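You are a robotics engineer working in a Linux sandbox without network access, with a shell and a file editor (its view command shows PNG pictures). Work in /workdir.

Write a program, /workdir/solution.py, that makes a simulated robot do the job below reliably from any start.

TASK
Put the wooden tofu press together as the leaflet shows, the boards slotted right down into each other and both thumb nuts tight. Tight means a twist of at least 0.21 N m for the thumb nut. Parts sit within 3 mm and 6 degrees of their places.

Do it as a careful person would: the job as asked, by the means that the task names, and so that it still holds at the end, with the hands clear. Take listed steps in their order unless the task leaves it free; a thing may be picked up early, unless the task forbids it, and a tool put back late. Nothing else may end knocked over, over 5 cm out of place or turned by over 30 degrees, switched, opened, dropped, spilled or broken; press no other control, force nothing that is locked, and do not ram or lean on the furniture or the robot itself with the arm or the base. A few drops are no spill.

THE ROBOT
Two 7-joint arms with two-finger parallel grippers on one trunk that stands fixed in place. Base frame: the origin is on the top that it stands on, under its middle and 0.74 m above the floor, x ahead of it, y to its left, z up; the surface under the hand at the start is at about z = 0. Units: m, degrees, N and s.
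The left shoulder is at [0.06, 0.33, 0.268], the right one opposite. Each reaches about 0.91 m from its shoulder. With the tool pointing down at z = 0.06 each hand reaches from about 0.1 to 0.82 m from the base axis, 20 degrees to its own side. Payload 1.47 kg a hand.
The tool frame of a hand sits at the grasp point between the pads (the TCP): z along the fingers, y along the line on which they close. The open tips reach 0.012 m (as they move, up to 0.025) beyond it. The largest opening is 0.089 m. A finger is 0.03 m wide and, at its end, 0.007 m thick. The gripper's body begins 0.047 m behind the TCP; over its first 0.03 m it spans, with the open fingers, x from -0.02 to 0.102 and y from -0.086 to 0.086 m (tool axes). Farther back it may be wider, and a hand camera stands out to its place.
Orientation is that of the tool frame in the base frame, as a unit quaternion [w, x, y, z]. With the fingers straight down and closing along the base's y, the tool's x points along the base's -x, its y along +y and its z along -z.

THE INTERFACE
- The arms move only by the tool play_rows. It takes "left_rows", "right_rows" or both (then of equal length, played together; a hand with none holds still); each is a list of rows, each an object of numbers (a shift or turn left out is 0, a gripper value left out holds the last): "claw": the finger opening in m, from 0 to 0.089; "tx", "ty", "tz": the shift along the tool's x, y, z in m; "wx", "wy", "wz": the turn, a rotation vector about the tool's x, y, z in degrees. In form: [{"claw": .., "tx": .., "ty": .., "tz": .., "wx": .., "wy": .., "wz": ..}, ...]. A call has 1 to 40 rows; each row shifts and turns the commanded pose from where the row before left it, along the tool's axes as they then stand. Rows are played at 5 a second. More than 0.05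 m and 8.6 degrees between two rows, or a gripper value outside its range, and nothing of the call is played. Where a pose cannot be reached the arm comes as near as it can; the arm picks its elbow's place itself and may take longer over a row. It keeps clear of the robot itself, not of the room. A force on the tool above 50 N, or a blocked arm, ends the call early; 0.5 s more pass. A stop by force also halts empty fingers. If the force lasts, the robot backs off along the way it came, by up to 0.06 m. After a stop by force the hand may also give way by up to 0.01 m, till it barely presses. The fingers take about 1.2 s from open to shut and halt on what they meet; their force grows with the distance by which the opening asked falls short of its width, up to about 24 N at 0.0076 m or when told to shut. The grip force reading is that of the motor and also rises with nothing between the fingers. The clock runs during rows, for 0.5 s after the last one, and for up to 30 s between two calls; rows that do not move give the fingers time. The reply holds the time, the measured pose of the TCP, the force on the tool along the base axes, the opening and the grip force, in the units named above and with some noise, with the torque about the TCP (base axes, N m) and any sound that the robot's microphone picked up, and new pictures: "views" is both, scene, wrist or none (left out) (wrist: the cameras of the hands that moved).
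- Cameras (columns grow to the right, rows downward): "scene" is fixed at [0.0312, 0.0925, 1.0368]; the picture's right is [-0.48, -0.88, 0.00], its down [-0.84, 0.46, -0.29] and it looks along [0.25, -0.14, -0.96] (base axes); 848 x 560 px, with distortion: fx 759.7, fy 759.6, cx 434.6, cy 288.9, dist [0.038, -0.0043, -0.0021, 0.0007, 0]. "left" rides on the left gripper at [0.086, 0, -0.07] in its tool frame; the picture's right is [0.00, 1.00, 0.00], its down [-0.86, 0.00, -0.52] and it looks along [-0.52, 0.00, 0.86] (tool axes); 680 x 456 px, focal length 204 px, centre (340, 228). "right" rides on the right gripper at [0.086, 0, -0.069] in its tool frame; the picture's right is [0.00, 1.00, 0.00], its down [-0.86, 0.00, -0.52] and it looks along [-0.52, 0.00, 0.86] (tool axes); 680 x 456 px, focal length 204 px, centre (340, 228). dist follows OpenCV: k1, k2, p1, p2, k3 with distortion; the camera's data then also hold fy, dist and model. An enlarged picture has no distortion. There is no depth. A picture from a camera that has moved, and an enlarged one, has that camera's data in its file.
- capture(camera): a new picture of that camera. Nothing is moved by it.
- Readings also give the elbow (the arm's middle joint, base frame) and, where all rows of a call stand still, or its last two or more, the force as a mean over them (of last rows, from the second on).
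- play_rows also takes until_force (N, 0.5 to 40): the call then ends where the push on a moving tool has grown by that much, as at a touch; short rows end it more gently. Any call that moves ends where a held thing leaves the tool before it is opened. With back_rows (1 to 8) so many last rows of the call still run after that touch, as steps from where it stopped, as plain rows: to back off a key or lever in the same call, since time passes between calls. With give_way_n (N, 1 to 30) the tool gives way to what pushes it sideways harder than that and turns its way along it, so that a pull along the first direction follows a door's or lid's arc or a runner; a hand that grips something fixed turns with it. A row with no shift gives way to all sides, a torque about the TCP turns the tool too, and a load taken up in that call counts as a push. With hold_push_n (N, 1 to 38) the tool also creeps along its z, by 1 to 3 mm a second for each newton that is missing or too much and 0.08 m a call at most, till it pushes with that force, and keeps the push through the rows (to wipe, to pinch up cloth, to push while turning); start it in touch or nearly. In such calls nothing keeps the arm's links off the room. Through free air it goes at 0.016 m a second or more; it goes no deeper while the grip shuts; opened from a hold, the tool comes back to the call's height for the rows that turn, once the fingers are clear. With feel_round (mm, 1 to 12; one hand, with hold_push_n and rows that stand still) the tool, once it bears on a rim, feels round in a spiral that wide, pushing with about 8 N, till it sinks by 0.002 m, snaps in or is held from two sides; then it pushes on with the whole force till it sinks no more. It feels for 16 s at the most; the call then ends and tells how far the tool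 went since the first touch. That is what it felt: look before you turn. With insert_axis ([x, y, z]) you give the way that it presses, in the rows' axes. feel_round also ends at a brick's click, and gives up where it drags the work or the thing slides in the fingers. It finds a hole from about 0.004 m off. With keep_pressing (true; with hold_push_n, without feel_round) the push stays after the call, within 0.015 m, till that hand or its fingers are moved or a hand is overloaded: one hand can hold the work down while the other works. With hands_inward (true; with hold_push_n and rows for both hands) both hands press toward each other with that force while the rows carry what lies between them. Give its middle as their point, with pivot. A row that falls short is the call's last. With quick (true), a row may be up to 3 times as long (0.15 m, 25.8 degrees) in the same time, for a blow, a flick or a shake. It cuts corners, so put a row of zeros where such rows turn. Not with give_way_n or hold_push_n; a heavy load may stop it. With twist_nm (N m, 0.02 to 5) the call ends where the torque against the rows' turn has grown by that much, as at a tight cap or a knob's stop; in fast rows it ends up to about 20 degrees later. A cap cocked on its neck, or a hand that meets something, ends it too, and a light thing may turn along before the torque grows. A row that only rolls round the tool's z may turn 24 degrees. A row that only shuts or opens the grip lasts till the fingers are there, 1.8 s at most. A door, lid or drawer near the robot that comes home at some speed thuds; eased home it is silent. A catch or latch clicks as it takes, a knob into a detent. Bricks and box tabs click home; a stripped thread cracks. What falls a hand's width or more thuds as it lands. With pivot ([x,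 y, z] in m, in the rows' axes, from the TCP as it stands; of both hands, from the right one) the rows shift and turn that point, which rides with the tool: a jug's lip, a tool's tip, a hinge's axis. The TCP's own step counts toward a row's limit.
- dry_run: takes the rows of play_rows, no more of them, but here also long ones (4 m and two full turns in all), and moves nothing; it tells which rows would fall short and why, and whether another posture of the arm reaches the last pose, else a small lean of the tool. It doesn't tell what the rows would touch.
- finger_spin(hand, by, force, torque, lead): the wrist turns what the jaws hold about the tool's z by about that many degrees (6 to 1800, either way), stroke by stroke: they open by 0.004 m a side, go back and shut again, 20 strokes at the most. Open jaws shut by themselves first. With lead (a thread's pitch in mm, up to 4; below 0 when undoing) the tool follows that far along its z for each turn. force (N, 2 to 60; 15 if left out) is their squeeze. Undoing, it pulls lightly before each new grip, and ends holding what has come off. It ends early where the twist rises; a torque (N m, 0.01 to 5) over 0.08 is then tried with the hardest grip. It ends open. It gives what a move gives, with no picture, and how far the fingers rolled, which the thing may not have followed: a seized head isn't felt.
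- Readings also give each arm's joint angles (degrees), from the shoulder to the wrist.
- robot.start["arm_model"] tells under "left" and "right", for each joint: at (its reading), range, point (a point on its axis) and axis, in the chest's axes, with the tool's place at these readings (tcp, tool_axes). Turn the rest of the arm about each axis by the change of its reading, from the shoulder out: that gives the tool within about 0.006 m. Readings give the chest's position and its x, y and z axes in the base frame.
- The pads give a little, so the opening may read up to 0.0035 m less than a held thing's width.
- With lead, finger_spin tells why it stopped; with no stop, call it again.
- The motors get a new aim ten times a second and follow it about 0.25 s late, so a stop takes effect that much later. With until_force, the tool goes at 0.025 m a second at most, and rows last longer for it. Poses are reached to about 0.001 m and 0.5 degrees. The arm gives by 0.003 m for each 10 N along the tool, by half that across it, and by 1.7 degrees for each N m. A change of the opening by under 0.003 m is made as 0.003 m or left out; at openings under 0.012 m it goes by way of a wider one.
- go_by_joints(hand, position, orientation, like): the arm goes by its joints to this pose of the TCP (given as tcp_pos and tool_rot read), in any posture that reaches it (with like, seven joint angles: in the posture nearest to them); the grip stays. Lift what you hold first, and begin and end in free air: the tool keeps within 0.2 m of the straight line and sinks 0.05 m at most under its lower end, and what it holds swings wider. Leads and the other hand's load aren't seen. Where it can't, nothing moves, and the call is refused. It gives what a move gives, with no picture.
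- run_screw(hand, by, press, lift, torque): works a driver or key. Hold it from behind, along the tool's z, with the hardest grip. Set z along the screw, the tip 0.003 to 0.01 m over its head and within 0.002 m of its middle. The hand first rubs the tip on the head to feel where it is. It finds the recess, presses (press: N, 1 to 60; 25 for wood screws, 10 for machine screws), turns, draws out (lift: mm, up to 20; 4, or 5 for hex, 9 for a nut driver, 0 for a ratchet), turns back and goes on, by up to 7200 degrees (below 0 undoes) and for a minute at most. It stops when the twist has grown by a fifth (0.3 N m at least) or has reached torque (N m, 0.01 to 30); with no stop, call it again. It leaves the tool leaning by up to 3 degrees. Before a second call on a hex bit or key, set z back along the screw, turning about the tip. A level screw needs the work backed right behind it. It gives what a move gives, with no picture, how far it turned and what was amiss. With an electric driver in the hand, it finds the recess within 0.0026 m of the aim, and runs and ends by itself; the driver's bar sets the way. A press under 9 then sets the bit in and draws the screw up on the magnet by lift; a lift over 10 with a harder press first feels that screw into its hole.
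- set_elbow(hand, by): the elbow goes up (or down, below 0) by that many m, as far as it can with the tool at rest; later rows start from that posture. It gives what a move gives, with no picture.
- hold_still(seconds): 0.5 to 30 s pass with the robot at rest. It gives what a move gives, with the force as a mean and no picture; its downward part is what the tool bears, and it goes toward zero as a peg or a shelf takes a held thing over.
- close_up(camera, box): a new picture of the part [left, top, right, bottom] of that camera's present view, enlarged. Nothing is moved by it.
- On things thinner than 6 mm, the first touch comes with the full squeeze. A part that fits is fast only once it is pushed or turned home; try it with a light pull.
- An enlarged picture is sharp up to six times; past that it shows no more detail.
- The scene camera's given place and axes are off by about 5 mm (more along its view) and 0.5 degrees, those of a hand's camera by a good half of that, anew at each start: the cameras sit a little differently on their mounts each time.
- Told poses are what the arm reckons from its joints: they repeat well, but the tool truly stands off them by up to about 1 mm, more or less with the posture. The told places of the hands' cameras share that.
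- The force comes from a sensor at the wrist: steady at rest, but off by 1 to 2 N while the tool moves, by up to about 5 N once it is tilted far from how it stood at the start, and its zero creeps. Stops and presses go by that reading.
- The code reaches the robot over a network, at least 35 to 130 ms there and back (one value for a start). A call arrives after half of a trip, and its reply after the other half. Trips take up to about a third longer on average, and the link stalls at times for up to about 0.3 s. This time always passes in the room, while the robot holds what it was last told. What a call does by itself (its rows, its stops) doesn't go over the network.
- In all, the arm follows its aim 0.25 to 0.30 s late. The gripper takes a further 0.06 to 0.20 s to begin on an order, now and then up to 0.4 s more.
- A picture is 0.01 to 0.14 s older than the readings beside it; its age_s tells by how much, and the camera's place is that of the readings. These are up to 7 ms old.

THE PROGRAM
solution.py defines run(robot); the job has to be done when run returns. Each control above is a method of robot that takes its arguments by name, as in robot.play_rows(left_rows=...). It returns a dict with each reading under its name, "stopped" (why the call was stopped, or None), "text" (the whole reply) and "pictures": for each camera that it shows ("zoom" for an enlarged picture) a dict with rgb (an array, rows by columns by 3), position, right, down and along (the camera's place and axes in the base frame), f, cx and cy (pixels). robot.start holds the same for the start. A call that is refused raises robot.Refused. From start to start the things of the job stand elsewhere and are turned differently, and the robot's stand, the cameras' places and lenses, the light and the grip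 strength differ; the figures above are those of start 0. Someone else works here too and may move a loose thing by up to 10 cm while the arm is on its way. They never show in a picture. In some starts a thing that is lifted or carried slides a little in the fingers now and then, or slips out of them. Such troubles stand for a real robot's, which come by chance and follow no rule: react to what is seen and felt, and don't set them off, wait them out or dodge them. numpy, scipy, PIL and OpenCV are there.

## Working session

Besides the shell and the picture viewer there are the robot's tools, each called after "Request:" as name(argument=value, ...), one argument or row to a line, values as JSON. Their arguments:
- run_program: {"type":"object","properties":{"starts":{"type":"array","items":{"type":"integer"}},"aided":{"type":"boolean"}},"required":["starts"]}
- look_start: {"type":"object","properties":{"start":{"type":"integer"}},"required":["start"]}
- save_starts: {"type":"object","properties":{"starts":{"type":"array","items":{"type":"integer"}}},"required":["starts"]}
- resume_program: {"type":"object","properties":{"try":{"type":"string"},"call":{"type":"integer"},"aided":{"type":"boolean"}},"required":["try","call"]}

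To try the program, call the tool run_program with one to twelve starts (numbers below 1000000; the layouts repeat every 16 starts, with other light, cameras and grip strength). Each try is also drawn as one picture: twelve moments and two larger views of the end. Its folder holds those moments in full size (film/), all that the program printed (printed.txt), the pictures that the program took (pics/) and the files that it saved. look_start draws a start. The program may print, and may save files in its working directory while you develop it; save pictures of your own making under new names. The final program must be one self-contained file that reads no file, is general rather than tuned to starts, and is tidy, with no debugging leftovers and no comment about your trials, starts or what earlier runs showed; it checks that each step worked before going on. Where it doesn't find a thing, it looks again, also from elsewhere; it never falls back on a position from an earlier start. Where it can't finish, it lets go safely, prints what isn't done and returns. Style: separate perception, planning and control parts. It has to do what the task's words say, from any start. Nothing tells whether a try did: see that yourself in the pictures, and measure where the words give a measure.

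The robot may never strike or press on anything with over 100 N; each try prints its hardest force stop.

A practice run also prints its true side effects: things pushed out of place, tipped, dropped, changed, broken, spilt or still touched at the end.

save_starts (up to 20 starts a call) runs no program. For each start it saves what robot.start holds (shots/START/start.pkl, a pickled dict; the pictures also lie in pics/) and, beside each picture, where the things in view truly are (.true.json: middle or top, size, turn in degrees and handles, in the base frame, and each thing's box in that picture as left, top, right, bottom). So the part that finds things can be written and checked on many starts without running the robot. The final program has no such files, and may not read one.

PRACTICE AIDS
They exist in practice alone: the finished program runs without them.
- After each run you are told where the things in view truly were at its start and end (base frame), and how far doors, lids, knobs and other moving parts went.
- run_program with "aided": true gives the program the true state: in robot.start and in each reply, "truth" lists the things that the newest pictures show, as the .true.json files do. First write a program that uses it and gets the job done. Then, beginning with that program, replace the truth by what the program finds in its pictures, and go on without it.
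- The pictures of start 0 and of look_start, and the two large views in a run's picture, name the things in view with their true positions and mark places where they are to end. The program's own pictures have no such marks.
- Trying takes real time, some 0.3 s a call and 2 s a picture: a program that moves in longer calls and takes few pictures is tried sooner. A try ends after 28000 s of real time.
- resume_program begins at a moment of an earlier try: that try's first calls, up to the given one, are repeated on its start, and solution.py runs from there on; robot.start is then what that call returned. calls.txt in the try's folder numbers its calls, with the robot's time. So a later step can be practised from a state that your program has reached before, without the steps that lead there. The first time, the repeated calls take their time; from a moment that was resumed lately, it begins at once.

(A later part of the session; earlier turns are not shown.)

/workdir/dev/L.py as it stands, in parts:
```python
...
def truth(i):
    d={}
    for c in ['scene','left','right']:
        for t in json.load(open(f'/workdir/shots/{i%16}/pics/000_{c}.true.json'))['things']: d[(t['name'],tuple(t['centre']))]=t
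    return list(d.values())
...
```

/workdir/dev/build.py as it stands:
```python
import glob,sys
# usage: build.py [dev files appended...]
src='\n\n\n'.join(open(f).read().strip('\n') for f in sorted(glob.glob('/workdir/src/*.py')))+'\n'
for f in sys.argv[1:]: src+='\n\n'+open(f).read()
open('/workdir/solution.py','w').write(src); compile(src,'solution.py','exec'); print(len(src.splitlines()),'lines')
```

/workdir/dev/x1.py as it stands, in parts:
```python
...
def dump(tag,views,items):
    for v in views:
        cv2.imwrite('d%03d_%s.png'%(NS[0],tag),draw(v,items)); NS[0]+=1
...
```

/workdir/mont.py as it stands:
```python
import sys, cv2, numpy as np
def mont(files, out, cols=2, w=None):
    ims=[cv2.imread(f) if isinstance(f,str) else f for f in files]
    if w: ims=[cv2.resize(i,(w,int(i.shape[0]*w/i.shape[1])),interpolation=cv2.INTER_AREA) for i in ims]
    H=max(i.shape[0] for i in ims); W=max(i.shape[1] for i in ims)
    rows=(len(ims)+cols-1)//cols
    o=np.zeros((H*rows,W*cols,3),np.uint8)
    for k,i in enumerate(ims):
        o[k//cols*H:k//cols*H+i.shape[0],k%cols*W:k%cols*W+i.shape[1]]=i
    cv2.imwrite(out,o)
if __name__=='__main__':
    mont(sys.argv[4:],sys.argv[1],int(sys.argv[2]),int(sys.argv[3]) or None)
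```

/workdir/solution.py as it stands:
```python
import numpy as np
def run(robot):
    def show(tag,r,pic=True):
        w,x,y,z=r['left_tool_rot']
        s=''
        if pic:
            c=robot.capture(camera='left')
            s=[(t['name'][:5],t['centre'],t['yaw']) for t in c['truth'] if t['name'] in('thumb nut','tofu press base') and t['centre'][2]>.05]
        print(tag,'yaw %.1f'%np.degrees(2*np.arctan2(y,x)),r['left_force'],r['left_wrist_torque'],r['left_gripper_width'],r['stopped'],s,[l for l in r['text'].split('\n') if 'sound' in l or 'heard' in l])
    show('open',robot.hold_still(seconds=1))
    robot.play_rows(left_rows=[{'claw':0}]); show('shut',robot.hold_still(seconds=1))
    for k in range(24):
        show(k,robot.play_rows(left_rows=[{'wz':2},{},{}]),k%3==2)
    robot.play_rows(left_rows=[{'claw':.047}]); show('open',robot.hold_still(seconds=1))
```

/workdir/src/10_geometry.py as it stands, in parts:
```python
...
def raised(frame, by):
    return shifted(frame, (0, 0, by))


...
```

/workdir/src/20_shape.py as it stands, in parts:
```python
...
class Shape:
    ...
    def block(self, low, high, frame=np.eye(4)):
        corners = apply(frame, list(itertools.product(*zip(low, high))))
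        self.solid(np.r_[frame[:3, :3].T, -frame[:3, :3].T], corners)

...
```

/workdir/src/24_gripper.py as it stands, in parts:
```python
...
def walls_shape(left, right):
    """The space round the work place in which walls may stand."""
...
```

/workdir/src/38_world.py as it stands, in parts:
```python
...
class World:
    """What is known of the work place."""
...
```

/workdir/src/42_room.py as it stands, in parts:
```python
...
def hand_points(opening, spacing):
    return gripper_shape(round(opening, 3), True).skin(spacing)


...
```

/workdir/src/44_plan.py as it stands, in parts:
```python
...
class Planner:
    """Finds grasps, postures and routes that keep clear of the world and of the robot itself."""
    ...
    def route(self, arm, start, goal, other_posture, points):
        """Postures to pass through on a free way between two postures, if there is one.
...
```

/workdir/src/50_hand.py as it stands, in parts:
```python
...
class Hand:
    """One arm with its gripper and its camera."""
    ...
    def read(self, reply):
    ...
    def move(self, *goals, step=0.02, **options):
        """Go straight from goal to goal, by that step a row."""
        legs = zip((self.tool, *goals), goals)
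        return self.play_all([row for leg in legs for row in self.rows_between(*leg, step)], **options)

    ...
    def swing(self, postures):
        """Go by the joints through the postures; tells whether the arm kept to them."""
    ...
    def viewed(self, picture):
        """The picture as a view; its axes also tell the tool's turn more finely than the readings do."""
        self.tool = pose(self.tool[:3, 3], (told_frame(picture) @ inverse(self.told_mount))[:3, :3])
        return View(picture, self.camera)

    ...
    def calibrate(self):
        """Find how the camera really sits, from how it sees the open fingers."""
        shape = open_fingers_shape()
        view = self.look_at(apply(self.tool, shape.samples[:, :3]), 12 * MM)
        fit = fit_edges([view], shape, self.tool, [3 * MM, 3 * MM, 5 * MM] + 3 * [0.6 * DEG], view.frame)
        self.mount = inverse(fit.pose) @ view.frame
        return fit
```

View /workdir/start0/pics/000_scene.png

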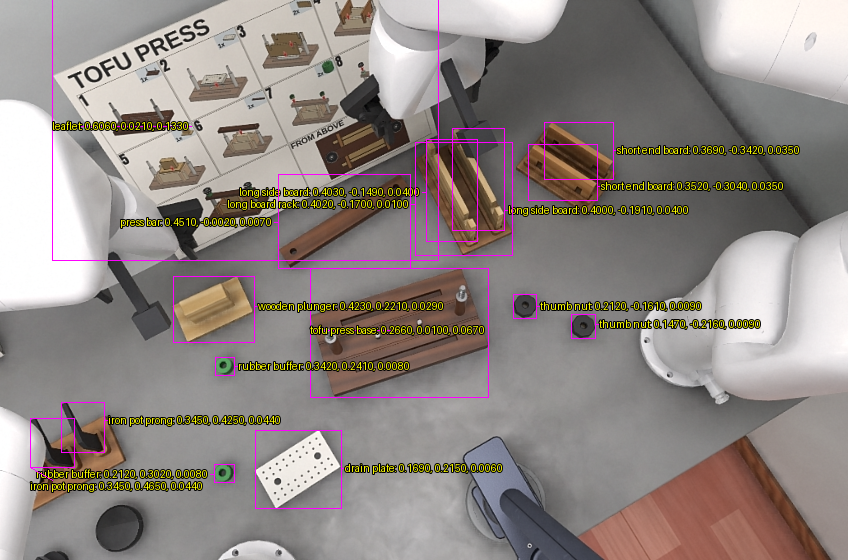

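```bash
cd /workdir; cat > dev/t.py <<'E'
exec(open('dev/L.py').read())
for i in range(16):
    s=pickle.load(open(f'shots/{i}/start.pkl','rb'))
    print(i,'L',s['left_tcp_pos'],'R',s['right_tcp_pos'])
    print('   ',' '.join('%s(%.2f,%.2f,%d)'%(''.join(w[:3] for w in t['name'].split()),*t['centre'][:2],t['yaw']) for t in truth(i) if 'board' not in t['name'] or 'rack' in t['name']))
E
python3 dev/t.py
```

```text
0 L [0.4009, 0.2311, 0.2716] R [0.3789, -0.098, 0.3549]
    tofprebas(0.27,0.01,79) drapla(0.17,0.21,-87) wooplu(0.42,0.22,-93) prebar(0.45,-0.00,95) rubbuf(0.34,0.24,53) rubbuf(0.21,0.30,35) thunut(0.21,-0.16,72) thunut(0.15,-0.22,69) iropotpro(0.34,0.42,-180) iropotpro(0.34,0.47,-180) lea(0.61,0.02,-91) lonboarac(0.40,-0.17,-94)
1 L [0.4144, 0.2052, 0.3173] R [0.3793, -0.0984, 0.3189]
    tofprebas(0.20,0.03,-20) drapla(0.26,0.24,-56) wooplu(0.42,0.23,-118) prebar(0.38,0.01,-78) rubbuf(0.18,-0.12,107) rubbuf(0.11,0.19,31) thunut(0.08,-0.10,173) thunut(0.08,-0.15,99) lea(0.59,0.09,-90) lonboarac(0.33,-0.17,-96) iropotpro(0.34,0.42,-180) shoboarac(0.31,-0.30,-77)
2 L [0.3692, 0.1315, 0.3423] R [0.49, -0.2772, 0.2553]
    tofprebas(0.21,-0.06,-90) drapla(0.20,0.18,130) wooplu(0.35,0.18,13) prebar(0.33,-0.04,79) rubbuf(-0.03,0.23,0) rubbuf(0.20,0.09,-7) thunut(0.04,-0.10,-53) thunut(0.15,-0.22,81) lea(0.55,-0.02,-97) lonboarac(0.27,-0.23,-94) shoboarac(0.26,-0.36,-100) iropotpro(0.29,0.38,-180)
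3 L [0.4191, 0.1966, 0.2724] R [0.3651, -0.1403, 0.3409]
    tofprebas(0.27,0.03,-80) drapla(0.07,0.21,-75) wooplu(0.35,0.27,160) prebar(0.41,0.07,-86) rubbuf(0.15,0.05,154) rubbuf(0.07,0.01,145) thunut(0.12,-0.14,148) thunut(0.17,-0.23,76) lea(0.59,0.04,-87) iropotpro(0.34,0.42,-180) lonboarac(0.36,-0.17,-79) iropotpro(0.34,0.47,-180)
4 L [0.3885, 0.0482, 0.3305] R [0.3616, -0.3708, 0.3477]
    tofprebas(0.27,-0.06,-102) drapla(0.37,0.16,-34) wooplu(0.14,0.21,47) prebar(0.38,-0.09,-90) rubbuf(0.42,-0.13,113) rubbuf(0.13,-0.03,61) thunut(0.19,-0.28,71) thunut(0.31,-0.38,78) lea(0.55,-0.01,-91) lonboarac(0.38,-0.28,-88) shoboarac(0.20,-0.42,-69) iropotpro(0.34,0.33,-180)
5 L [0.3801, 0.2636, 0.3061] R [0.3871, -0.061, 0.306]
    tofprebas(0.27,0.01,-94) drapla(0.25,0.26,7) wooplu(0.40,0.31,12) prebar(0.39,0.04,-86) rubbuf(0.28,0.20,-116) thunut(0.13,-0.17,-131) thunut(0.19,-0.14,78) lea(0.57,-0.09,-94) iropotpro(0.34,0.42,-180) lonboarac(0.35,-0.17,-94) iropotpro(0.34,0.47,-180) iropotpro(0.34,0.51,-180)
6 L [0.459, 0.0632, 0.2597] R [0.454, -0.3635, 0.2543]
    tofprebas(0.28,-0.09,90) drapla(0.23,0.14,103) wooplu(0.38,0.20,-135) prebar(0.41,-0.02,-90) rubbuf(0.11,-0.08,112) rubbuf(0.11,0.06,106) thunut(0.06,-0.13,178) thunut(0.17,-0.24,81) lea(0.57,-0.07,-90) shoboarac(0.36,-0.40,-118) lonboarac(0.35,-0.27,-94) iropotpro(0.34,0.33,-180)
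7 L [0.4427, 0.1344, 0.2479] R [0.3681, -0.1345, 0.3045]
    tofprebas(0.23,0.05,-93) drapla(0.21,0.34,-52) wooplu(0.36,0.26,68) prebar(0.37,0.07,-84) rubbuf(0.43,0.03,28) rubbuf(0.18,-0.12,-51) thunut(0.12,-0.19,-176) thunut(0.27,-0.26,82) lea(0.56,-0.02,-91) lonboarac(0.34,-0.18,-89) shoboarac(0.37,-0.31,-88) iropotpro(0.34,0.42,-180)
8 L [0.3733, 0.5513, 0.3193] R [0.3866, 0.0614, 0.2905]
    tofprebas(0.10,0.16,163) drapla(0.20,0.33,-117) wooplu(0.37,0.37,-111) prebar(0.35,0.14,-109) rubbuf(0.43,0.17,-37) rubbuf(0.26,0.21,146) thunut(0.15,-0.10,5) thunut(0.10,-0.01,71) iropotpro(0.34,0.56,-180) iropotpro(0.34,0.53,-180) iropotpro(0.34,0.60,-180) iropotpro(0.34,0.65,-180)
9 L [0.4594, -0.0529, 0.2519] R [0.419, -0.4728, 0.2972]
    tofprebas(0.27,-0.24,-91) drapla(0.21,-0.06,-77) wooplu(0.45,0.03,98) prebar(0.39,-0.17,101) rubbuf(0.44,-0.32,-79) rubbuf(0.33,-0.01,-56) thunut(0.11,-0.25,168) lonboarac(0.36,-0.42,-86) lea(0.58,-0.29,-95) iropotpro(0.34,0.17,-180) shoboarac(0.24,-0.57,-107) iropotpro(0.34,0.21,-180)
10 L [0.3482, 0.5383, 0.3532] R [0.3891, 0.0446, 0.3193]
    tofprebas(0.20,0.13,-89) drapla(0.17,0.31,-104) wooplu(0.39,0.30,-178) prebar(0.36,0.12,96) rubbuf(0.18,0.43,172) rubbuf(0.24,0.40,-65) thunut(0.16,-0.02,109) thunut(0.11,-0.08,98) lea(0.59,0.06,-85) iropotpro(0.34,0.53,-180) iropotpro(0.34,0.56,-180) iropotpro(0.34,0.60,-180)
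11 L [0.3876, 0.0561, 0.2884] R [0.3876, -0.252, 0.3063]
    tofprebas(0.26,-0.11,-88) drapla(0.23,0.23,-144) wooplu(0.44,0.20,-115) prebar(0.39,0.01,-101) rubbuf(0.09,-0.04,28) rubbuf(0.18,0.05,-35) thunut(0.02,-0.16,33) thunut(0.17,-0.27,114) lonboarac(0.35,-0.28,-92) lea(0.61,-0.01,-89) iropotpro(0.34,0.33,-180) shoboarac(0.21,-0.43,-73)
12 L [0.3705, 0.1269, 0.3194] R [0.35, -0.1756, 0.3387]
    tofprebas(0.27,0.01,-90) drapla(0.15,0.17,170) wooplu(0.47,0.16,170) prebar(0.38,-0.04,80) rubbuf(0.15,-0.08,134) rubbuf(0.44,-0.00,-3) thunut(0.23,-0.18,-126) thunut(0.18,-0.27,115) lonboarac(0.35,-0.21,-82) lea(0.59,-0.13,-96) iropotpro(0.34,0.38,-180) shoboarac(0.30,-0.38,-82)
13 L [0.3571, 0.1608, 0.347] R [0.4221, -0.1896, 0.2882]
    tofprebas(0.21,-0.04,-94) drapla(-0.04,0.11,148) wooplu(0.33,0.18,41) prebar(0.35,-0.04,-114) rubbuf(0.17,0.11,-94) rubbuf(0.20,0.27,87) thunut(0.11,-0.11,166) thunut(0.17,-0.20,-19) lea(0.54,-0.03,-95) lonboarac(0.32,-0.23,-97) shoboarac(0.27,-0.34,-93) iropotpro(0.29,0.38,-180)
14 L [0.3819, 0.0883, 0.3389] R [0.3631, -0.287, 0.3172]
    tofprebas(0.26,-0.04,-90) drapla(0.11,0.09,-110) wooplu(0.41,0.17,-84) prebar(0.39,-0.01,-108) rubbuf(0.22,0.20,175) rubbuf(0.15,-0.02,-129) thunut(0.13,-0.15,-112) lonboarac(0.33,-0.23,-82) shoboarac(0.35,-0.36,-67) lea(0.59,-0.02,-98) iropotpro(0.34,0.38,-180) iropotpro(0.34,0.41,-180)
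15 L [0.3886, -0.0534, 0.3398] R [0.3376, -0.5015, 0.3549]
    tofprebas(0.26,-0.21,-87) drapla(0.15,0.08,-139) wooplu(0.41,0.02,-121) prebar(0.38,-0.24,-92) rubbuf(0.17,-0.26,99) rubbuf(0.46,-0.17,167) thunut(0.12,-0.46,143) thunut(0.25,-0.52,64) shoboarac(0.42,-0.55,-73) lonboarac(0.36,-0.41,-89) lea(0.59,-0.23,-88) iropotpro(0.34,0.17,-180)
```

```bash
cd /workdir; cat > dev/c1.py <<'E'
import pickle
def run(robot):
    hands=[Hand(robot,h) for h in('left','right')]
    world=World(); world.clutter.block((-.2,-1,0),(.7,1,.14)); world.clutter.block((.47,-1,0),(.7,1,.27))
    ys=[h.tool[1,3] for h in hands]
    world.solids=lambda without=None:[(MAST,np.eye(4)),(world.clutter,np.eye(4)),(walls_shape(max(.52,max(ys)+.15),min(-.48,min(ys)-.15)),np.eye(4))]
    P=Planner([h.arm for h in hands],world); out={}
    for h in hands: h.calibrate()
    for h in hands: h.move(raised(h.tool,.42-h.tool[2,3]),step=.04)
    for h in sorted(hands,key=lambda h:-h.arm.side*h.tool[1,3]):
        o=hands[1-hands.index(h)]
        for k in range(3):
            r=P.route(h.arm,h.posture,PARKED,o.posture,hand_points(h.opening,.018))
            if r is None: print('NOROUTE',h.name); break
            if h.swing(r): break
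            print('again',h.name)
    for h in hands:
        pics=[]
        def take(box):
            p=robot.capture(camera=h.name)['pictures'][h.name] if box is None else robot.close_up(camera=h.name,box=box)['pictures']['zoom']
            v=h.viewed(p); pics.append((dict(p),v.frame))
        take(None)
        s=h.arm.side
        u0,u1=(180,520-0) if s>0 else (160,500)
        u0,u1=(340-120-s*40,340+120-s*40) if 0 else (u0,u1)
        take([170,45,510,273])
        for a in (170,340):
            for b in (45,159): take([a,b,a+170,b+114])
        out[h.name]=dict(pics=pics,posture=h.posture,tool=h.tool,opening=h.opening)
    out['truth']=robot.start['truth']; out['start']={k:v for k,v in robot.start.items() if k!='pictures'}
    pickle.dump(out,open('survey.pkl','wb'))
E
python3 dev/build.py dev/c1.py
```

```text
1192 lines
```

Request:
run_program(
  starts=[16,25],
  aided=true,
)

```text
start 16: the program ran to its end; ended at 16 s after 23 calls; force stops 0; side effects: none; picture: runs/020_start16/film.png
truly, at the start (base frame, m): tofu press base middle [0.266, 0.01, 0.067], turned 79.0 degrees; drain plate middle [0.169, 0.215, 0.006], turned -87.0 degrees; long side board middle [0.403, -0.149, 0.04], turned 176.0 degrees; short end board middle [0.352, -0.304, 0.035], turned -156.0 degrees; long side board middle [0.4, -0.191, 0.04], turned 176.0 degrees; short end board middle [0.369, -0.343, 0.035], turned -156.0 degrees; wooden plunger middle [0.423, 0.221, 0.029], turned -93.0 degrees; press bar middle [0.451, -0.002, 0.007], turned 95.0 degrees; rubber buffer middle [0.342, 0.241, 0.008], turned 53.0 degrees; rubber buffer middle [0.213, 0.302, 0.008], turned 35.0 degrees; thumb nut middle [0.212, -0.161, 0.009], turned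 72.0 degrees; thumb nut middle [0.147, -0.216, 0.009], turned 69.0 degrees; long board rack middle [0.402, -0.17, 0.01], turned -94.0 degrees; iron pot prong middle [0.345, 0.425, 0.044], turned -180.0 degrees; leaflet middle [0.606, 0.021, 0.133], turned -91.0 degrees; iron pot prong middle [0.345, 0.465, 0.044], turned -180.0 degrees
truly, at the end (base frame, m): tofu press base middle [0.266, 0.01, 0.067], turned 79.0 degrees; drain plate middle [0.169, 0.215, 0.006], turned -87.0 degrees; long side board middle [0.403, -0.149, 0.04], turned 176.0 degrees; short end board middle [0.352, -0.304, 0.035], turned -156.0 degrees; long side board middle [0.4, -0.191, 0.04], turned 176.0 degrees; short end board middle [0.369, -0.343, 0.035], turned -156.0 degrees; wooden plunger middle [0.423, 0.221, 0.029], turned -93.0 degrees; press bar middle [0.451, -0.002, 0.007], turned 95.0 degrees; rubber buffer middle [0.342, 0.241, 0.008], turned 53.0 degrees; rubber buffer middle [0.213, 0.302, 0.008], turned 35.0 degrees; thumb nut middle [0.212, -0.161, 0.009], turned 72.0 degrees; thumb nut middle [0.147, -0.216, 0.009], turned 69.0 degrees

start 25: the program ran to its end; ended at 17 s after 23 calls; force stops 0; side effects: none; picture: runs/020_start25/film.png
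truly, at the start (base frame, m): tofu press base middle [0.269, -0.245, 0.067], turned -91.0 degrees; drain plate middle [0.207, -0.059, 0.006], turned -77.0 degrees; long side board middle [0.354, -0.398, 0.04], turned -176.0 degrees; short end board middle [0.251, -0.552, 0.035], turned 163.0 degrees; long side board middle [0.357, -0.44, 0.04], turned -176.0 degrees; short end board middle [0.239, -0.592, 0.035], turned 163.0 degrees; wooden plunger middle [0.445, 0.029, 0.029], turned 98.0 degrees; press bar middle [0.391, -0.169, 0.007], turned 101.0 degrees; rubber buffer middle [0.438, -0.321, 0.008], turned -79.0 degrees; rubber buffer middle [0.328, -0.008, 0.008], turned -56.0 degrees; thumb nut middle [0.112, -0.252, 0.009], turned 168.0 degrees; thumb nut middle [0.116, -0.436, 0.009], turned 103.0 degrees; long board rack middle [0.356, -0.419, 0.01], turned -86.0 degrees; iron pot prong middle [0.345, 0.175, 0.044], turned -180.0 degrees; leaflet middle [0.58, -0.292, 0.133], turned -95.0 degrees; short board rack middle [0.245, -0.572, 0.01], turned -107.0 degrees
truly, at the end (base frame, m): tofu press base middle [0.269, -0.245, 0.067], turned -91.0 degrees; drain plate middle [0.207, -0.059, 0.006], turned -77.0 degrees; long side board middle [0.354, -0.398, 0.04], turned -176.0 degrees; short end board middle [0.251, -0.552, 0.035], turned 163.0 degrees; long side board middle [0.357, -0.44, 0.04], turned -176.0 degrees; short end board middle [0.239, -0.592, 0.035], turned 163.0 degrees; wooden plunger middle [0.445, 0.029, 0.029], turned 98.0 degrees; press bar middle [0.391, -0.169, 0.007], turned 101.0 degrees; rubber buffer middle [0.438, -0.321, 0.008], turned -79.0 degrees; rubber buffer middle [0.328, -0.008, 0.008], turned -56.0 degrees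; thumb nut middle [0.112, -0.252, 0.009], turned 168.0 degrees; thumb nut middle [0.116, -0.436, 0.009], turned 103.0 degrees
again left
again left
```

```bash
cd /workdir; cat > dev/t.py <<'E'
exec(open('dev/L.py').read())
d=pickle.load(open('runs/020_start16/survey.pkl','rb'))
ims=[d[h]['pics'][k][0]['rgb'][...,::-1] for k in (0,1) for h in('left','right')]
mont(ims,'pics/a.png',2,0)
E
python3 dev/t.py
```

```text
(no output)
```

View /workdir/pics/a.png

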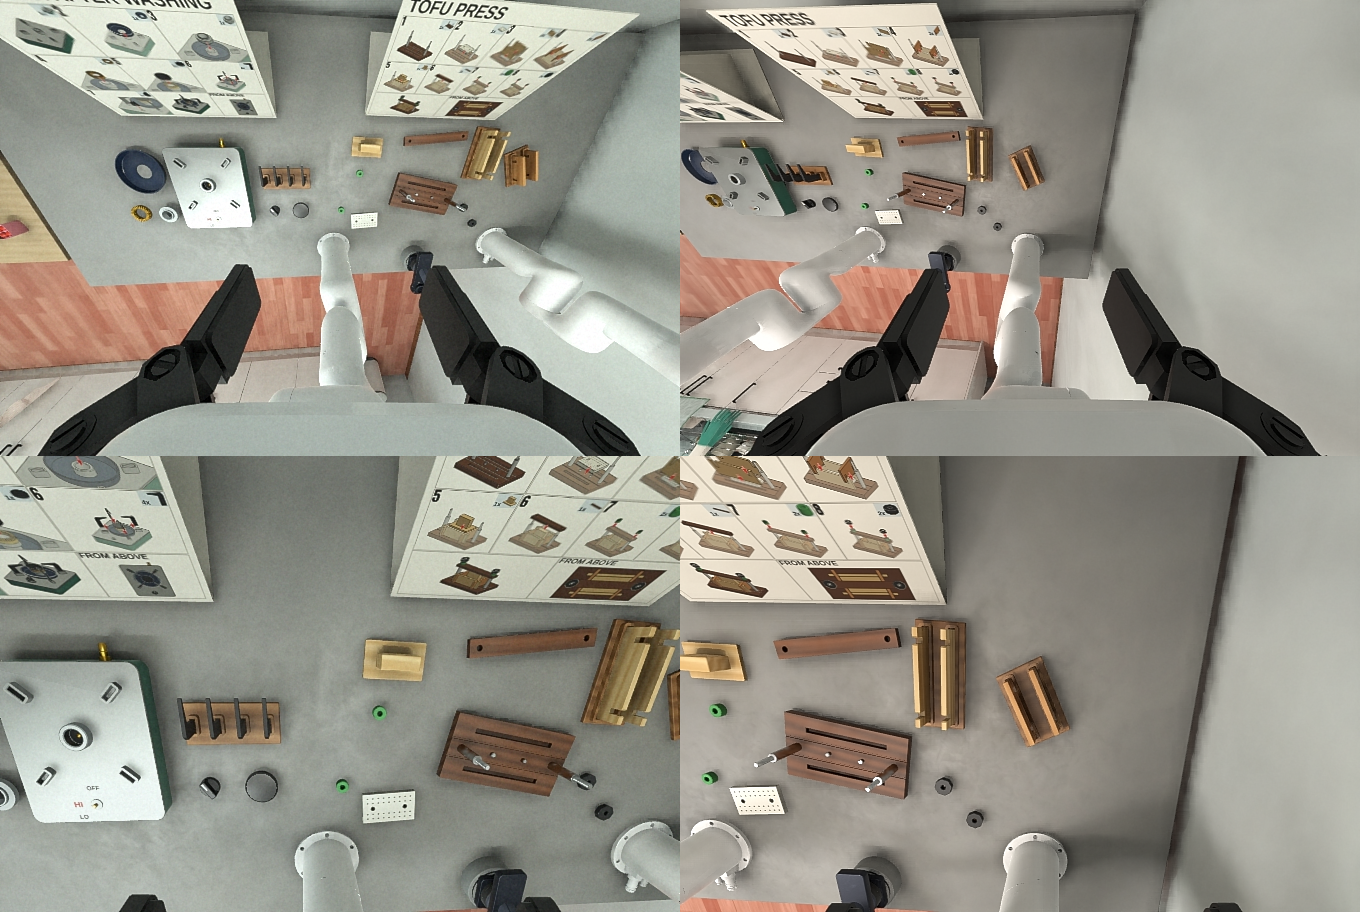

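```bash
cd /workdir; python3 - <<'E'
s=open('dev/c1.py').read()
a=s.index("        s=h.arm.side"); b=s.index("        out[h.name]")
s=s[:a]+"""        u0=255 if h.arm.side>0 else 115
        for a in (u0,u0+170):
            for b in (72,186): take([a,b,a+170,b+114])
"""+s[b:]
s=s.replace("print('again',h.name)","print('again',h.name,h.stopped,np.degrees(h.posture).round(),[np.degrees(q).round() for q in r])")
open('dev/c1.py','w').write(s)
E
python3 dev/build.py dev/c1.py
```

```text
1189 lines
```

Request:
run_program(
  starts=[32,33,34,35,36,37,38,39],
  aided=true,
)

```text
start 32: the program ran to its end; ended at 14 s after 20 calls; force stops 0; side effects: none; picture: runs/021_start32/film.png
truly, at the start (base frame, m): tofu press base middle [0.266, 0.01, 0.067], turned 79.0 degrees; drain plate middle [0.169, 0.215, 0.006], turned -87.0 degrees; long side board middle [0.403, -0.149, 0.04], turned 176.0 degrees; short end board middle [0.352, -0.304, 0.035], turned -156.0 degrees; long side board middle [0.4, -0.191, 0.04], turned 176.0 degrees; short end board middle [0.369, -0.342, 0.035], turned -156.0 degrees; wooden plunger middle [0.423, 0.221, 0.029], turned -93.0 degrees; press bar middle [0.451, -0.002, 0.007], turned 95.0 degrees; rubber buffer middle [0.342, 0.241, 0.008], turned 53.0 degrees; rubber buffer middle [0.212, 0.302, 0.008], turned 35.0 degrees; thumb nut middle [0.212, -0.161, 0.009], turned 72.0 degrees; thumb nut middle [0.147, -0.216, 0.009], turned 69.0 degrees; long board rack middle [0.402, -0.17, 0.01], turned -94.0 degrees; leaflet middle [0.606, 0.021, 0.133], turned -91.0 degrees; short board rack middle [0.361, -0.323, 0.01], turned -66.0 degrees; iron pot prong middle [0.345, 0.425, 0.044], turned -180.0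 degrees
truly, at the end (base frame, m): tofu press base middle [0.266, 0.01, 0.067], turned 79.0 degrees; drain plate middle [0.169, 0.215, 0.006], turned -87.0 degrees; long side board middle [0.403, -0.149, 0.04], turned 176.0 degrees; short end board middle [0.352, -0.304, 0.035], turned -156.0 degrees; long side board middle [0.4, -0.191, 0.04], turned 176.0 degrees; short end board middle [0.369, -0.342, 0.035], turned -156.0 degrees; wooden plunger middle [0.423, 0.221, 0.029], turned -93.0 degrees; press bar middle [0.451, -0.002, 0.007], turned 95.0 degrees; rubber buffer middle [0.342, 0.241, 0.008], turned 53.0 degrees; rubber buffer middle [0.212, 0.302, 0.008], turned 35.0 degrees; thumb nut middle [0.212, -0.161, 0.009], turned 72.0 degrees; thumb nut middle [0.147, -0.216, 0.009], turned 69.0 degrees

start 33: the program ran to its end; ended at 14 s after 20 calls; force stops 0; side effects: none; picture: runs/021_start33/film.png
truly, at the start (base frame, m): tofu press base middle [0.199, 0.028, 0.067], turned -20.0 degrees; drain plate middle [0.26, 0.236, 0.006], turned -56.0 degrees; long side board middle [0.328, -0.145, 0.04], turned 174.0 degrees; short end board middle [0.307, -0.281, 0.035], turned -167.0 degrees; long side board middle [0.323, -0.187, 0.04], turned 174.0 degrees; short end board middle [0.317, -0.322, 0.035], turned -167.0 degrees; wooden plunger middle [0.42, 0.226, 0.029], turned -118.0 degrees; press bar middle [0.381, 0.014, 0.007], turned -78.0 degrees; rubber buffer middle [0.185, -0.115, 0.008], turned 107.0 degrees; rubber buffer middle [0.112, 0.188, 0.008], turned 31.0 degrees; thumb nut middle [0.079, -0.102, 0.009], turned 173.0 degrees; thumb nut middle [0.083, -0.153, 0.009], turned 99.0 degrees; iron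 pot prong middle [0.345, 0.425, 0.044], turned -180.0 degrees; leaflet middle [0.593, 0.09, 0.133], turned -90.0 degrees; iron pot prong middle [0.345, 0.465, 0.044], turned -180.0 degrees; long board rack middle [0.325, -0.166, 0.01], turned -96.0 degrees
truly, at the end (base frame, m): tofu press base middle [0.199, 0.028, 0.067], turned -20.0 degrees; drain plate middle [0.26, 0.236, 0.006], turned -56.0 degrees; long side board middle [0.328, -0.145, 0.04], turned 174.0 degrees; short end board middle [0.307, -0.281, 0.035], turned -167.0 degrees; long side board middle [0.323, -0.187, 0.04], turned 174.0 degrees; short end board middle [0.317, -0.322, 0.035], turned -167.0 degrees; wooden plunger middle [0.42, 0.226, 0.029], turned -118.0 degrees; press bar middle [0.381, 0.014, 0.007], turned -78.0 degrees; rubber buffer middle [0.185, -0.115, 0.008], turned 107.0 degrees; rubber buffer middle [0.112, 0.188, 0.008], turned 31.0 degrees; thumb nut middle [0.079, -0.102, 0.009], turned 173.0 degrees; thumb nut middle [0.083, -0.153, 0.009], turned 99.0 degrees

start 34: the program ran to its end; ended at 15 s after 20 calls; force stops 0; side effects: none; picture: runs/021_start34/film.png
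truly, at the start (base frame, m): tofu press base middle [0.211, -0.056, 0.067], turned -90.0 degrees; drain plate middle [0.203, 0.185, 0.006], turned 130.0 degrees; long side board middle [0.271, -0.213, 0.04], turned 176.0 degrees; short end board middle [0.267, -0.344, 0.035], turned 170.0 degrees; long side board middle [0.268, -0.255, 0.04], turned 176.0 degrees; short end board middle [0.259, -0.385, 0.035], turned 170.0 degrees; wooden plunger middle [0.346, 0.179, 0.029], turned 13.0 degrees; press bar middle [0.329, -0.044, 0.007], turned 79.0 degrees; rubber buffer middle [-0.031, 0.235, 0.008], turned 0.0 degrees; rubber buffer middle [0.198, 0.091, 0.008], turned -7.0 degrees; thumb nut middle [0.039, -0.095, 0.009], turned -53.0 degrees; thumb nut middle [0.147, -0.223, 0.009], turned 81.0 degrees; leaflet middle [0.545, -0.019, 0.133], turned -97.0 degrees; long board rack middle [0.27, -0.234, 0.01], turned -94.0 degrees; short board rack middle [0.263, -0.364, 0.01], turned -100.0 degrees; iron pot prong middle [0.295, 0.375, 0.044], turned -180.0 degrees
truly, at the end (base frame, m): tofu press base middle [0.211, -0.056, 0.067], turned -90.0 degrees; drain plate middle [0.203, 0.185, 0.006], turned 130.0 degrees; long side board middle [0.271, -0.213, 0.04], turned 176.0 degrees; short end board middle [0.267, -0.344, 0.035], turned 170.0 degrees; long side board middle [0.268, -0.255, 0.04], turned 176.0 degrees; short end board middle [0.259, -0.385, 0.035], turned 170.0 degrees; wooden plunger middle [0.346, 0.179, 0.029], turned 13.0 degrees; press bar middle [0.329, -0.044, 0.007], turned 79.0 degrees; rubber buffer middle [-0.031, 0.235, 0.008], turned 0.0 degrees; rubber buffer middle [0.198, 0.091, 0.008], turned -7.0 degrees; thumb nut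 middle [0.039, -0.095, 0.009], turned -53.0 degrees; thumb nut middle [0.147, -0.223, 0.009], turned 81.0 degrees

start 35: the program ran to its end; ended at 18 s after 21 calls; force stops 0; side effects: none; picture: runs/021_start35/film.png
truly, at the start (base frame, m): tofu press base middle [0.273, 0.028, 0.067], turned -80.0 degrees; drain plate middle [0.069, 0.206, 0.006], turned -75.0 degrees; long side board middle [0.36, -0.144, 0.04], turned -169.0 degrees; short end board middle [0.317, -0.276, 0.035], turned -176.0 degrees; long side board middle [0.368, -0.185, 0.04], turned -169.0 degrees; short end board middle [0.319, -0.318, 0.035], turned -176.0 degrees; wooden plunger middle [0.348, 0.27, 0.029], turned 160.0 degrees; press bar middle [0.408, 0.068, 0.007], turned -86.0 degrees; rubber buffer middle [0.148, 0.046, 0.008], turned 154.0 degrees; rubber buffer middle [0.074, 0.015, 0.008], turned 145.0 degrees; thumb nut middle [0.12, -0.142, 0.009], turned 148.0 degrees; thumb nut middle [0.169, -0.233, 0.009], turned 76.0 degrees; leaflet middle [0.593, 0.036, 0.133], turned -87.0 degrees; long board rack middle [0.364, -0.165, 0.01], turned -79.0 degrees; short board rack middle [0.318, -0.297, 0.01], turned -86.0 degrees; iron pot prong middle [0.345, 0.425, 0.044], turned -180.0 degrees
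truly, at the end (base frame, m): tofu press base middle [0.273, 0.028, 0.067], turned -80.0 degrees; drain plate middle [0.069, 0.206, 0.006], turned -75.0 degrees; long side board middle [0.36, -0.144, 0.04], turned -169.0 degrees; short end board middle [0.317, -0.276, 0.035], turned -176.0 degrees; long side board middle [0.368, -0.185, 0.04], turned -169.0 degrees; short end board middle [0.319, -0.318, 0.035], turned -176.0 degrees; wooden plunger middle [0.348, 0.27, 0.029], turned 160.0 degrees; press bar middle [0.408, 0.068, 0.007], turned -86.0 degrees; rubber buffer middle [0.148, 0.046, 0.008], turned 154.0 degrees; rubber buffer middle [0.074, 0.015, 0.008], turned 145.0 degrees; thumb nut middle [0.12, -0.142, 0.009], turned 148.0 degrees; thumb nut middle [0.169, -0.233, 0.009], turned 76.0 degrees

start 36: the program ran to its end; ended at 17 s after 21 calls; force stops 0; side effects: none; picture: runs/021_start36/film.png
truly, at the start (base frame, m): tofu press base middle [0.268, -0.062, 0.067], turned -102.0 degrees; drain plate middle [0.373, 0.162, 0.006], turned -34.0 degrees; long side board middle [0.378, -0.263, 0.04], turned -178.0 degrees; short end board middle [0.191, -0.402, 0.035], turned -159.0 degrees; long side board middle [0.379, -0.305, 0.04], turned -178.0 degrees; short end board middle [0.206, -0.441, 0.035], turned -159.0 degrees; wooden plunger middle [0.135, 0.213, 0.029], turned 47.0 degrees; press bar middle [0.38, -0.085, 0.007], turned -90.0 degrees; rubber buffer middle [0.422, -0.129, 0.008], turned 113.0 degrees; rubber buffer middle [0.129, -0.031, 0.008], turned 61.0 degrees; thumb nut middle [0.191, -0.275, 0.009], turned 71.0 degrees; thumb nut middle [0.314, -0.378, 0.009], turned 78.0 degrees; leaflet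 middle [0.554, -0.014, 0.133], turned -91.0 degrees; long board rack middle [0.379, -0.284, 0.01], turned -88.0 degrees; iron pot prong middle [0.345, 0.325, 0.044], turned -180.0 degrees; iron pot prong middle [0.345, 0.365, 0.044], turned -180.0 degrees
truly, at the end (base frame, m): tofu press base middle [0.268, -0.062, 0.067], turned -102.0 degrees; drain plate middle [0.373, 0.162, 0.006], turned -34.0 degrees; long side board middle [0.378, -0.263, 0.04], turned -178.0 degrees; short end board middle [0.191, -0.402, 0.035], turned -159.0 degrees; long side board middle [0.379, -0.305, 0.04], turned -178.0 degrees; short end board middle [0.206, -0.441, 0.035], turned -159.0 degrees; wooden plunger middle [0.135, 0.213, 0.029], turned 47.0 degrees; press bar middle [0.38, -0.085, 0.007], turned -90.0 degrees; rubber buffer middle [0.422, -0.129, 0.008], turned 113.0 degrees; rubber buffer middle [0.129, -0.031, 0.008], turned 61.0 degrees; thumb nut middle [0.191, -0.275, 0.009], turned 71.0 degrees; thumb nut middle [0.314, -0.378, 0.009], turned 78.0 degrees
again left None [ 18.  -1.  -8.  57.   1. 119. -50.] [array([ 80.,  -5., -80.,  45.,   0., 130.,   0.])]

start 37: the program ran to its end; ended at 14 s after 20 calls; force stops 0; side effects: none; picture: runs/021_start37/film.png
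truly, at the start (base frame, m): tofu press base middle [0.269, 0.006, 0.067], turned -94.0 degrees; drain plate middle [0.254, 0.263, 0.006], turned 7.0 degrees; long side board middle [0.353, -0.154, 0.04], turned 176.0 degrees; short end board middle [0.366, -0.304, 0.035], turned 154.0 degrees; long side board middle [0.35, -0.196, 0.04], turned 176.0 degrees; short end board middle [0.348, -0.342, 0.035], turned 154.0 degrees; wooden plunger middle [0.402, 0.311, 0.029], turned 12.0 degrees; press bar middle [0.388, 0.043, 0.007], turned -86.0 degrees; rubber buffer middle [0.283, 0.195, 0.008], turned -116.0 degrees; rubber buffer middle [0.087, 0.208, 0.008], turned 27.0 degrees; thumb nut middle [0.131, -0.165, 0.009], turned -131.0 degrees; thumb nut middle [0.191, -0.145, 0.009], turned 78.0 degrees; iron pot prong middle [0.345, 0.425, 0.044], turned -180.0 degrees; leaflet middle [0.566, -0.088, 0.133], turned -94.0 degrees; iron pot prong middle [0.345, 0.465, 0.044], turned -180.0 degrees; iron pot prong middle [0.345, 0.505, 0.044], turned -180.0 degrees
truly, at the end (base frame, m): tofu press base middle [0.269, 0.006, 0.067], turned -94.0 degrees; drain plate middle [0.254, 0.263, 0.006], turned 7.0 degrees; long side board middle [0.353, -0.154, 0.04], turned 176.0 degrees; short end board middle [0.366, -0.304, 0.035], turned 154.0 degrees; long side board middle [0.35, -0.196, 0.04], turned 176.0 degrees; short end board middle [0.348, -0.342, 0.035], turned 154.0 degrees; wooden plunger middle [0.402, 0.311, 0.029], turned 12.0 degrees; press bar middle [0.388, 0.043, 0.007], turned -86.0 degrees; rubber buffer middle [0.283, 0.195, 0.008], turned -116.0 degrees; rubber buffer middle [0.087, 0.208, 0.008], turned 27.0 degrees; thumb nut middle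 [0.131, -0.165, 0.009], turned -131.0 degrees; thumb nut middle [0.191, -0.145, 0.009], turned 78.0 degrees

start 38: the program ran to its end; ended at 19 s after 22 calls; force stops 0; side effects: none; picture: runs/021_start38/film.png
truly, at the start (base frame, m): tofu press base middle [0.277, -0.091, 0.067], turned 90.0 degrees; drain plate middle [0.232, 0.137, 0.006], turned 103.0 degrees; long side board middle [0.35, -0.252, 0.04], turned 176.0 degrees; short end board middle [0.374, -0.386, 0.035], turned 152.0 degrees; long side board middle [0.347, -0.294, 0.04], turned 176.0 degrees; short end board middle [0.354, -0.423, 0.035], turned 152.0 degrees; wooden plunger middle [0.376, 0.203, 0.029], turned -135.0 degrees; press bar middle [0.408, -0.023, 0.007], turned -90.0 degrees; rubber buffer middle [0.11, -0.08, 0.008], turned 112.0 degrees; rubber buffer middle [0.114, 0.055, 0.008], turned 106.0 degrees; thumb nut middle [0.058, -0.129, 0.009], turned 178.0 degrees; thumb nut middle [0.17, -0.243, 0.009], turned 81.0 degrees; leaflet middle [0.568, -0.072, 0.133], turned -90.0 degrees; long board rack middle [0.348, -0.273, 0.01], turned -94.0 degrees; short board rack middle [0.364, -0.404, 0.01], turned -118.0 degrees; iron pot prong middle [0.345, 0.325, 0.044], turned -180.0 degrees
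truly, at the end (base frame, m): tofu press base middle [0.277, -0.091, 0.067], turned 90.0 degrees; drain plate middle [0.232, 0.137, 0.006], turned 103.0 degrees; long side board middle [0.35, -0.252, 0.04], turned 176.0 degrees; short end board middle [0.374, -0.386, 0.035], turned 152.0 degrees; long side board middle [0.347, -0.294, 0.04], turned 176.0 degrees; short end board middle [0.354, -0.423, 0.035], turned 152.0 degrees; wooden plunger middle [0.376, 0.203, 0.029], turned -135.0 degrees; press bar middle [0.408, -0.023, 0.007], turned -90.0 degrees; rubber buffer middle [0.11, -0.08, 0.008], turned 112.0 degrees; rubber buffer middle [0.114, 0.055, 0.008], turned 106.0 degrees; thumb nut middle [0.058, -0.129, 0.009], turned 178.0 degrees; thumb nut middle [0.17, -0.243, 0.009], turned 81.0 degrees
again left None [  3.  -1.   4.  56.   1. 119. -52.] [array([ 80.,  -5., -80.,  45.,   0., 130.,   0.])]
again left None [ 39.  -1. -49.  45.   7. 130.  -4.] [array([ 80.,  -5., -80.,  45.,   0., 130.,   0.])]

start 39: the program ran to its end; ended at 15 s after 21 calls; force stops 0; side effects: none; picture: runs/021_start39/film.png
truly, at the start (base frame, m): tofu press base middle [0.225, 0.046, 0.067], turned -93.0 degrees; drain plate middle [0.207, 0.338, 0.006], turned -52.0 degrees; long side board middle [0.337, -0.161, 0.04], turned -179.0 degrees; short end board middle [0.373, -0.288, 0.035], turned -178.0 degrees; long side board middle [0.337, -0.203, 0.04], turned -179.0 degrees; short end board middle [0.374, -0.33, 0.035], turned -178.0 degrees; wooden plunger middle [0.355, 0.262, 0.029], turned 68.0 degrees; press bar middle [0.37, 0.069, 0.007], turned -84.0 degrees; rubber buffer middle [0.43, 0.026, 0.008], turned 28.0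 degrees; rubber buffer middle [0.179, -0.123, 0.008], turned -51.0 degrees; thumb nut middle [0.116, -0.19, 0.009], turned -176.0 degrees; thumb nut middle [0.27, -0.257, 0.009], turned 82.0 degrees; leaflet middle [0.564, -0.017, 0.133], turned -91.0 degrees; long board rack middle [0.337, -0.182, 0.01], turned -89.0 degrees; short board rack middle [0.374, -0.309, 0.01], turned -88.0 degrees; iron pot prong middle [0.345, 0.425, 0.044], turned -180.0 degrees
truly, at the end (base frame, m): tofu press base middle [0.225, 0.046, 0.067], turned -93.0 degrees; drain plate middle [0.207, 0.338, 0.006], turned -52.0 degrees; long side board middle [0.337, -0.161, 0.04], turned -179.0 degrees; short end board middle [0.373, -0.288, 0.035], turned -178.0 degrees; long side board middle [0.337, -0.203, 0.04], turned -179.0 degrees; short end board middle [0.374, -0.33, 0.035], turned -178.0 degrees; wooden plunger middle [0.355, 0.262, 0.029], turned 68.0 degrees; press bar middle [0.37, 0.069, 0.007], turned -84.0 degrees; rubber buffer middle [0.43, 0.026, 0.008], turned 28.0 degrees; rubber buffer middle [0.179, -0.123, 0.008], turned -51.0 degrees; thumb nut middle [0.116, -0.19, 0.009], turned -176.0 degrees; thumb nut middle [0.27, -0.257, 0.009], turned 82.0 degrees
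```

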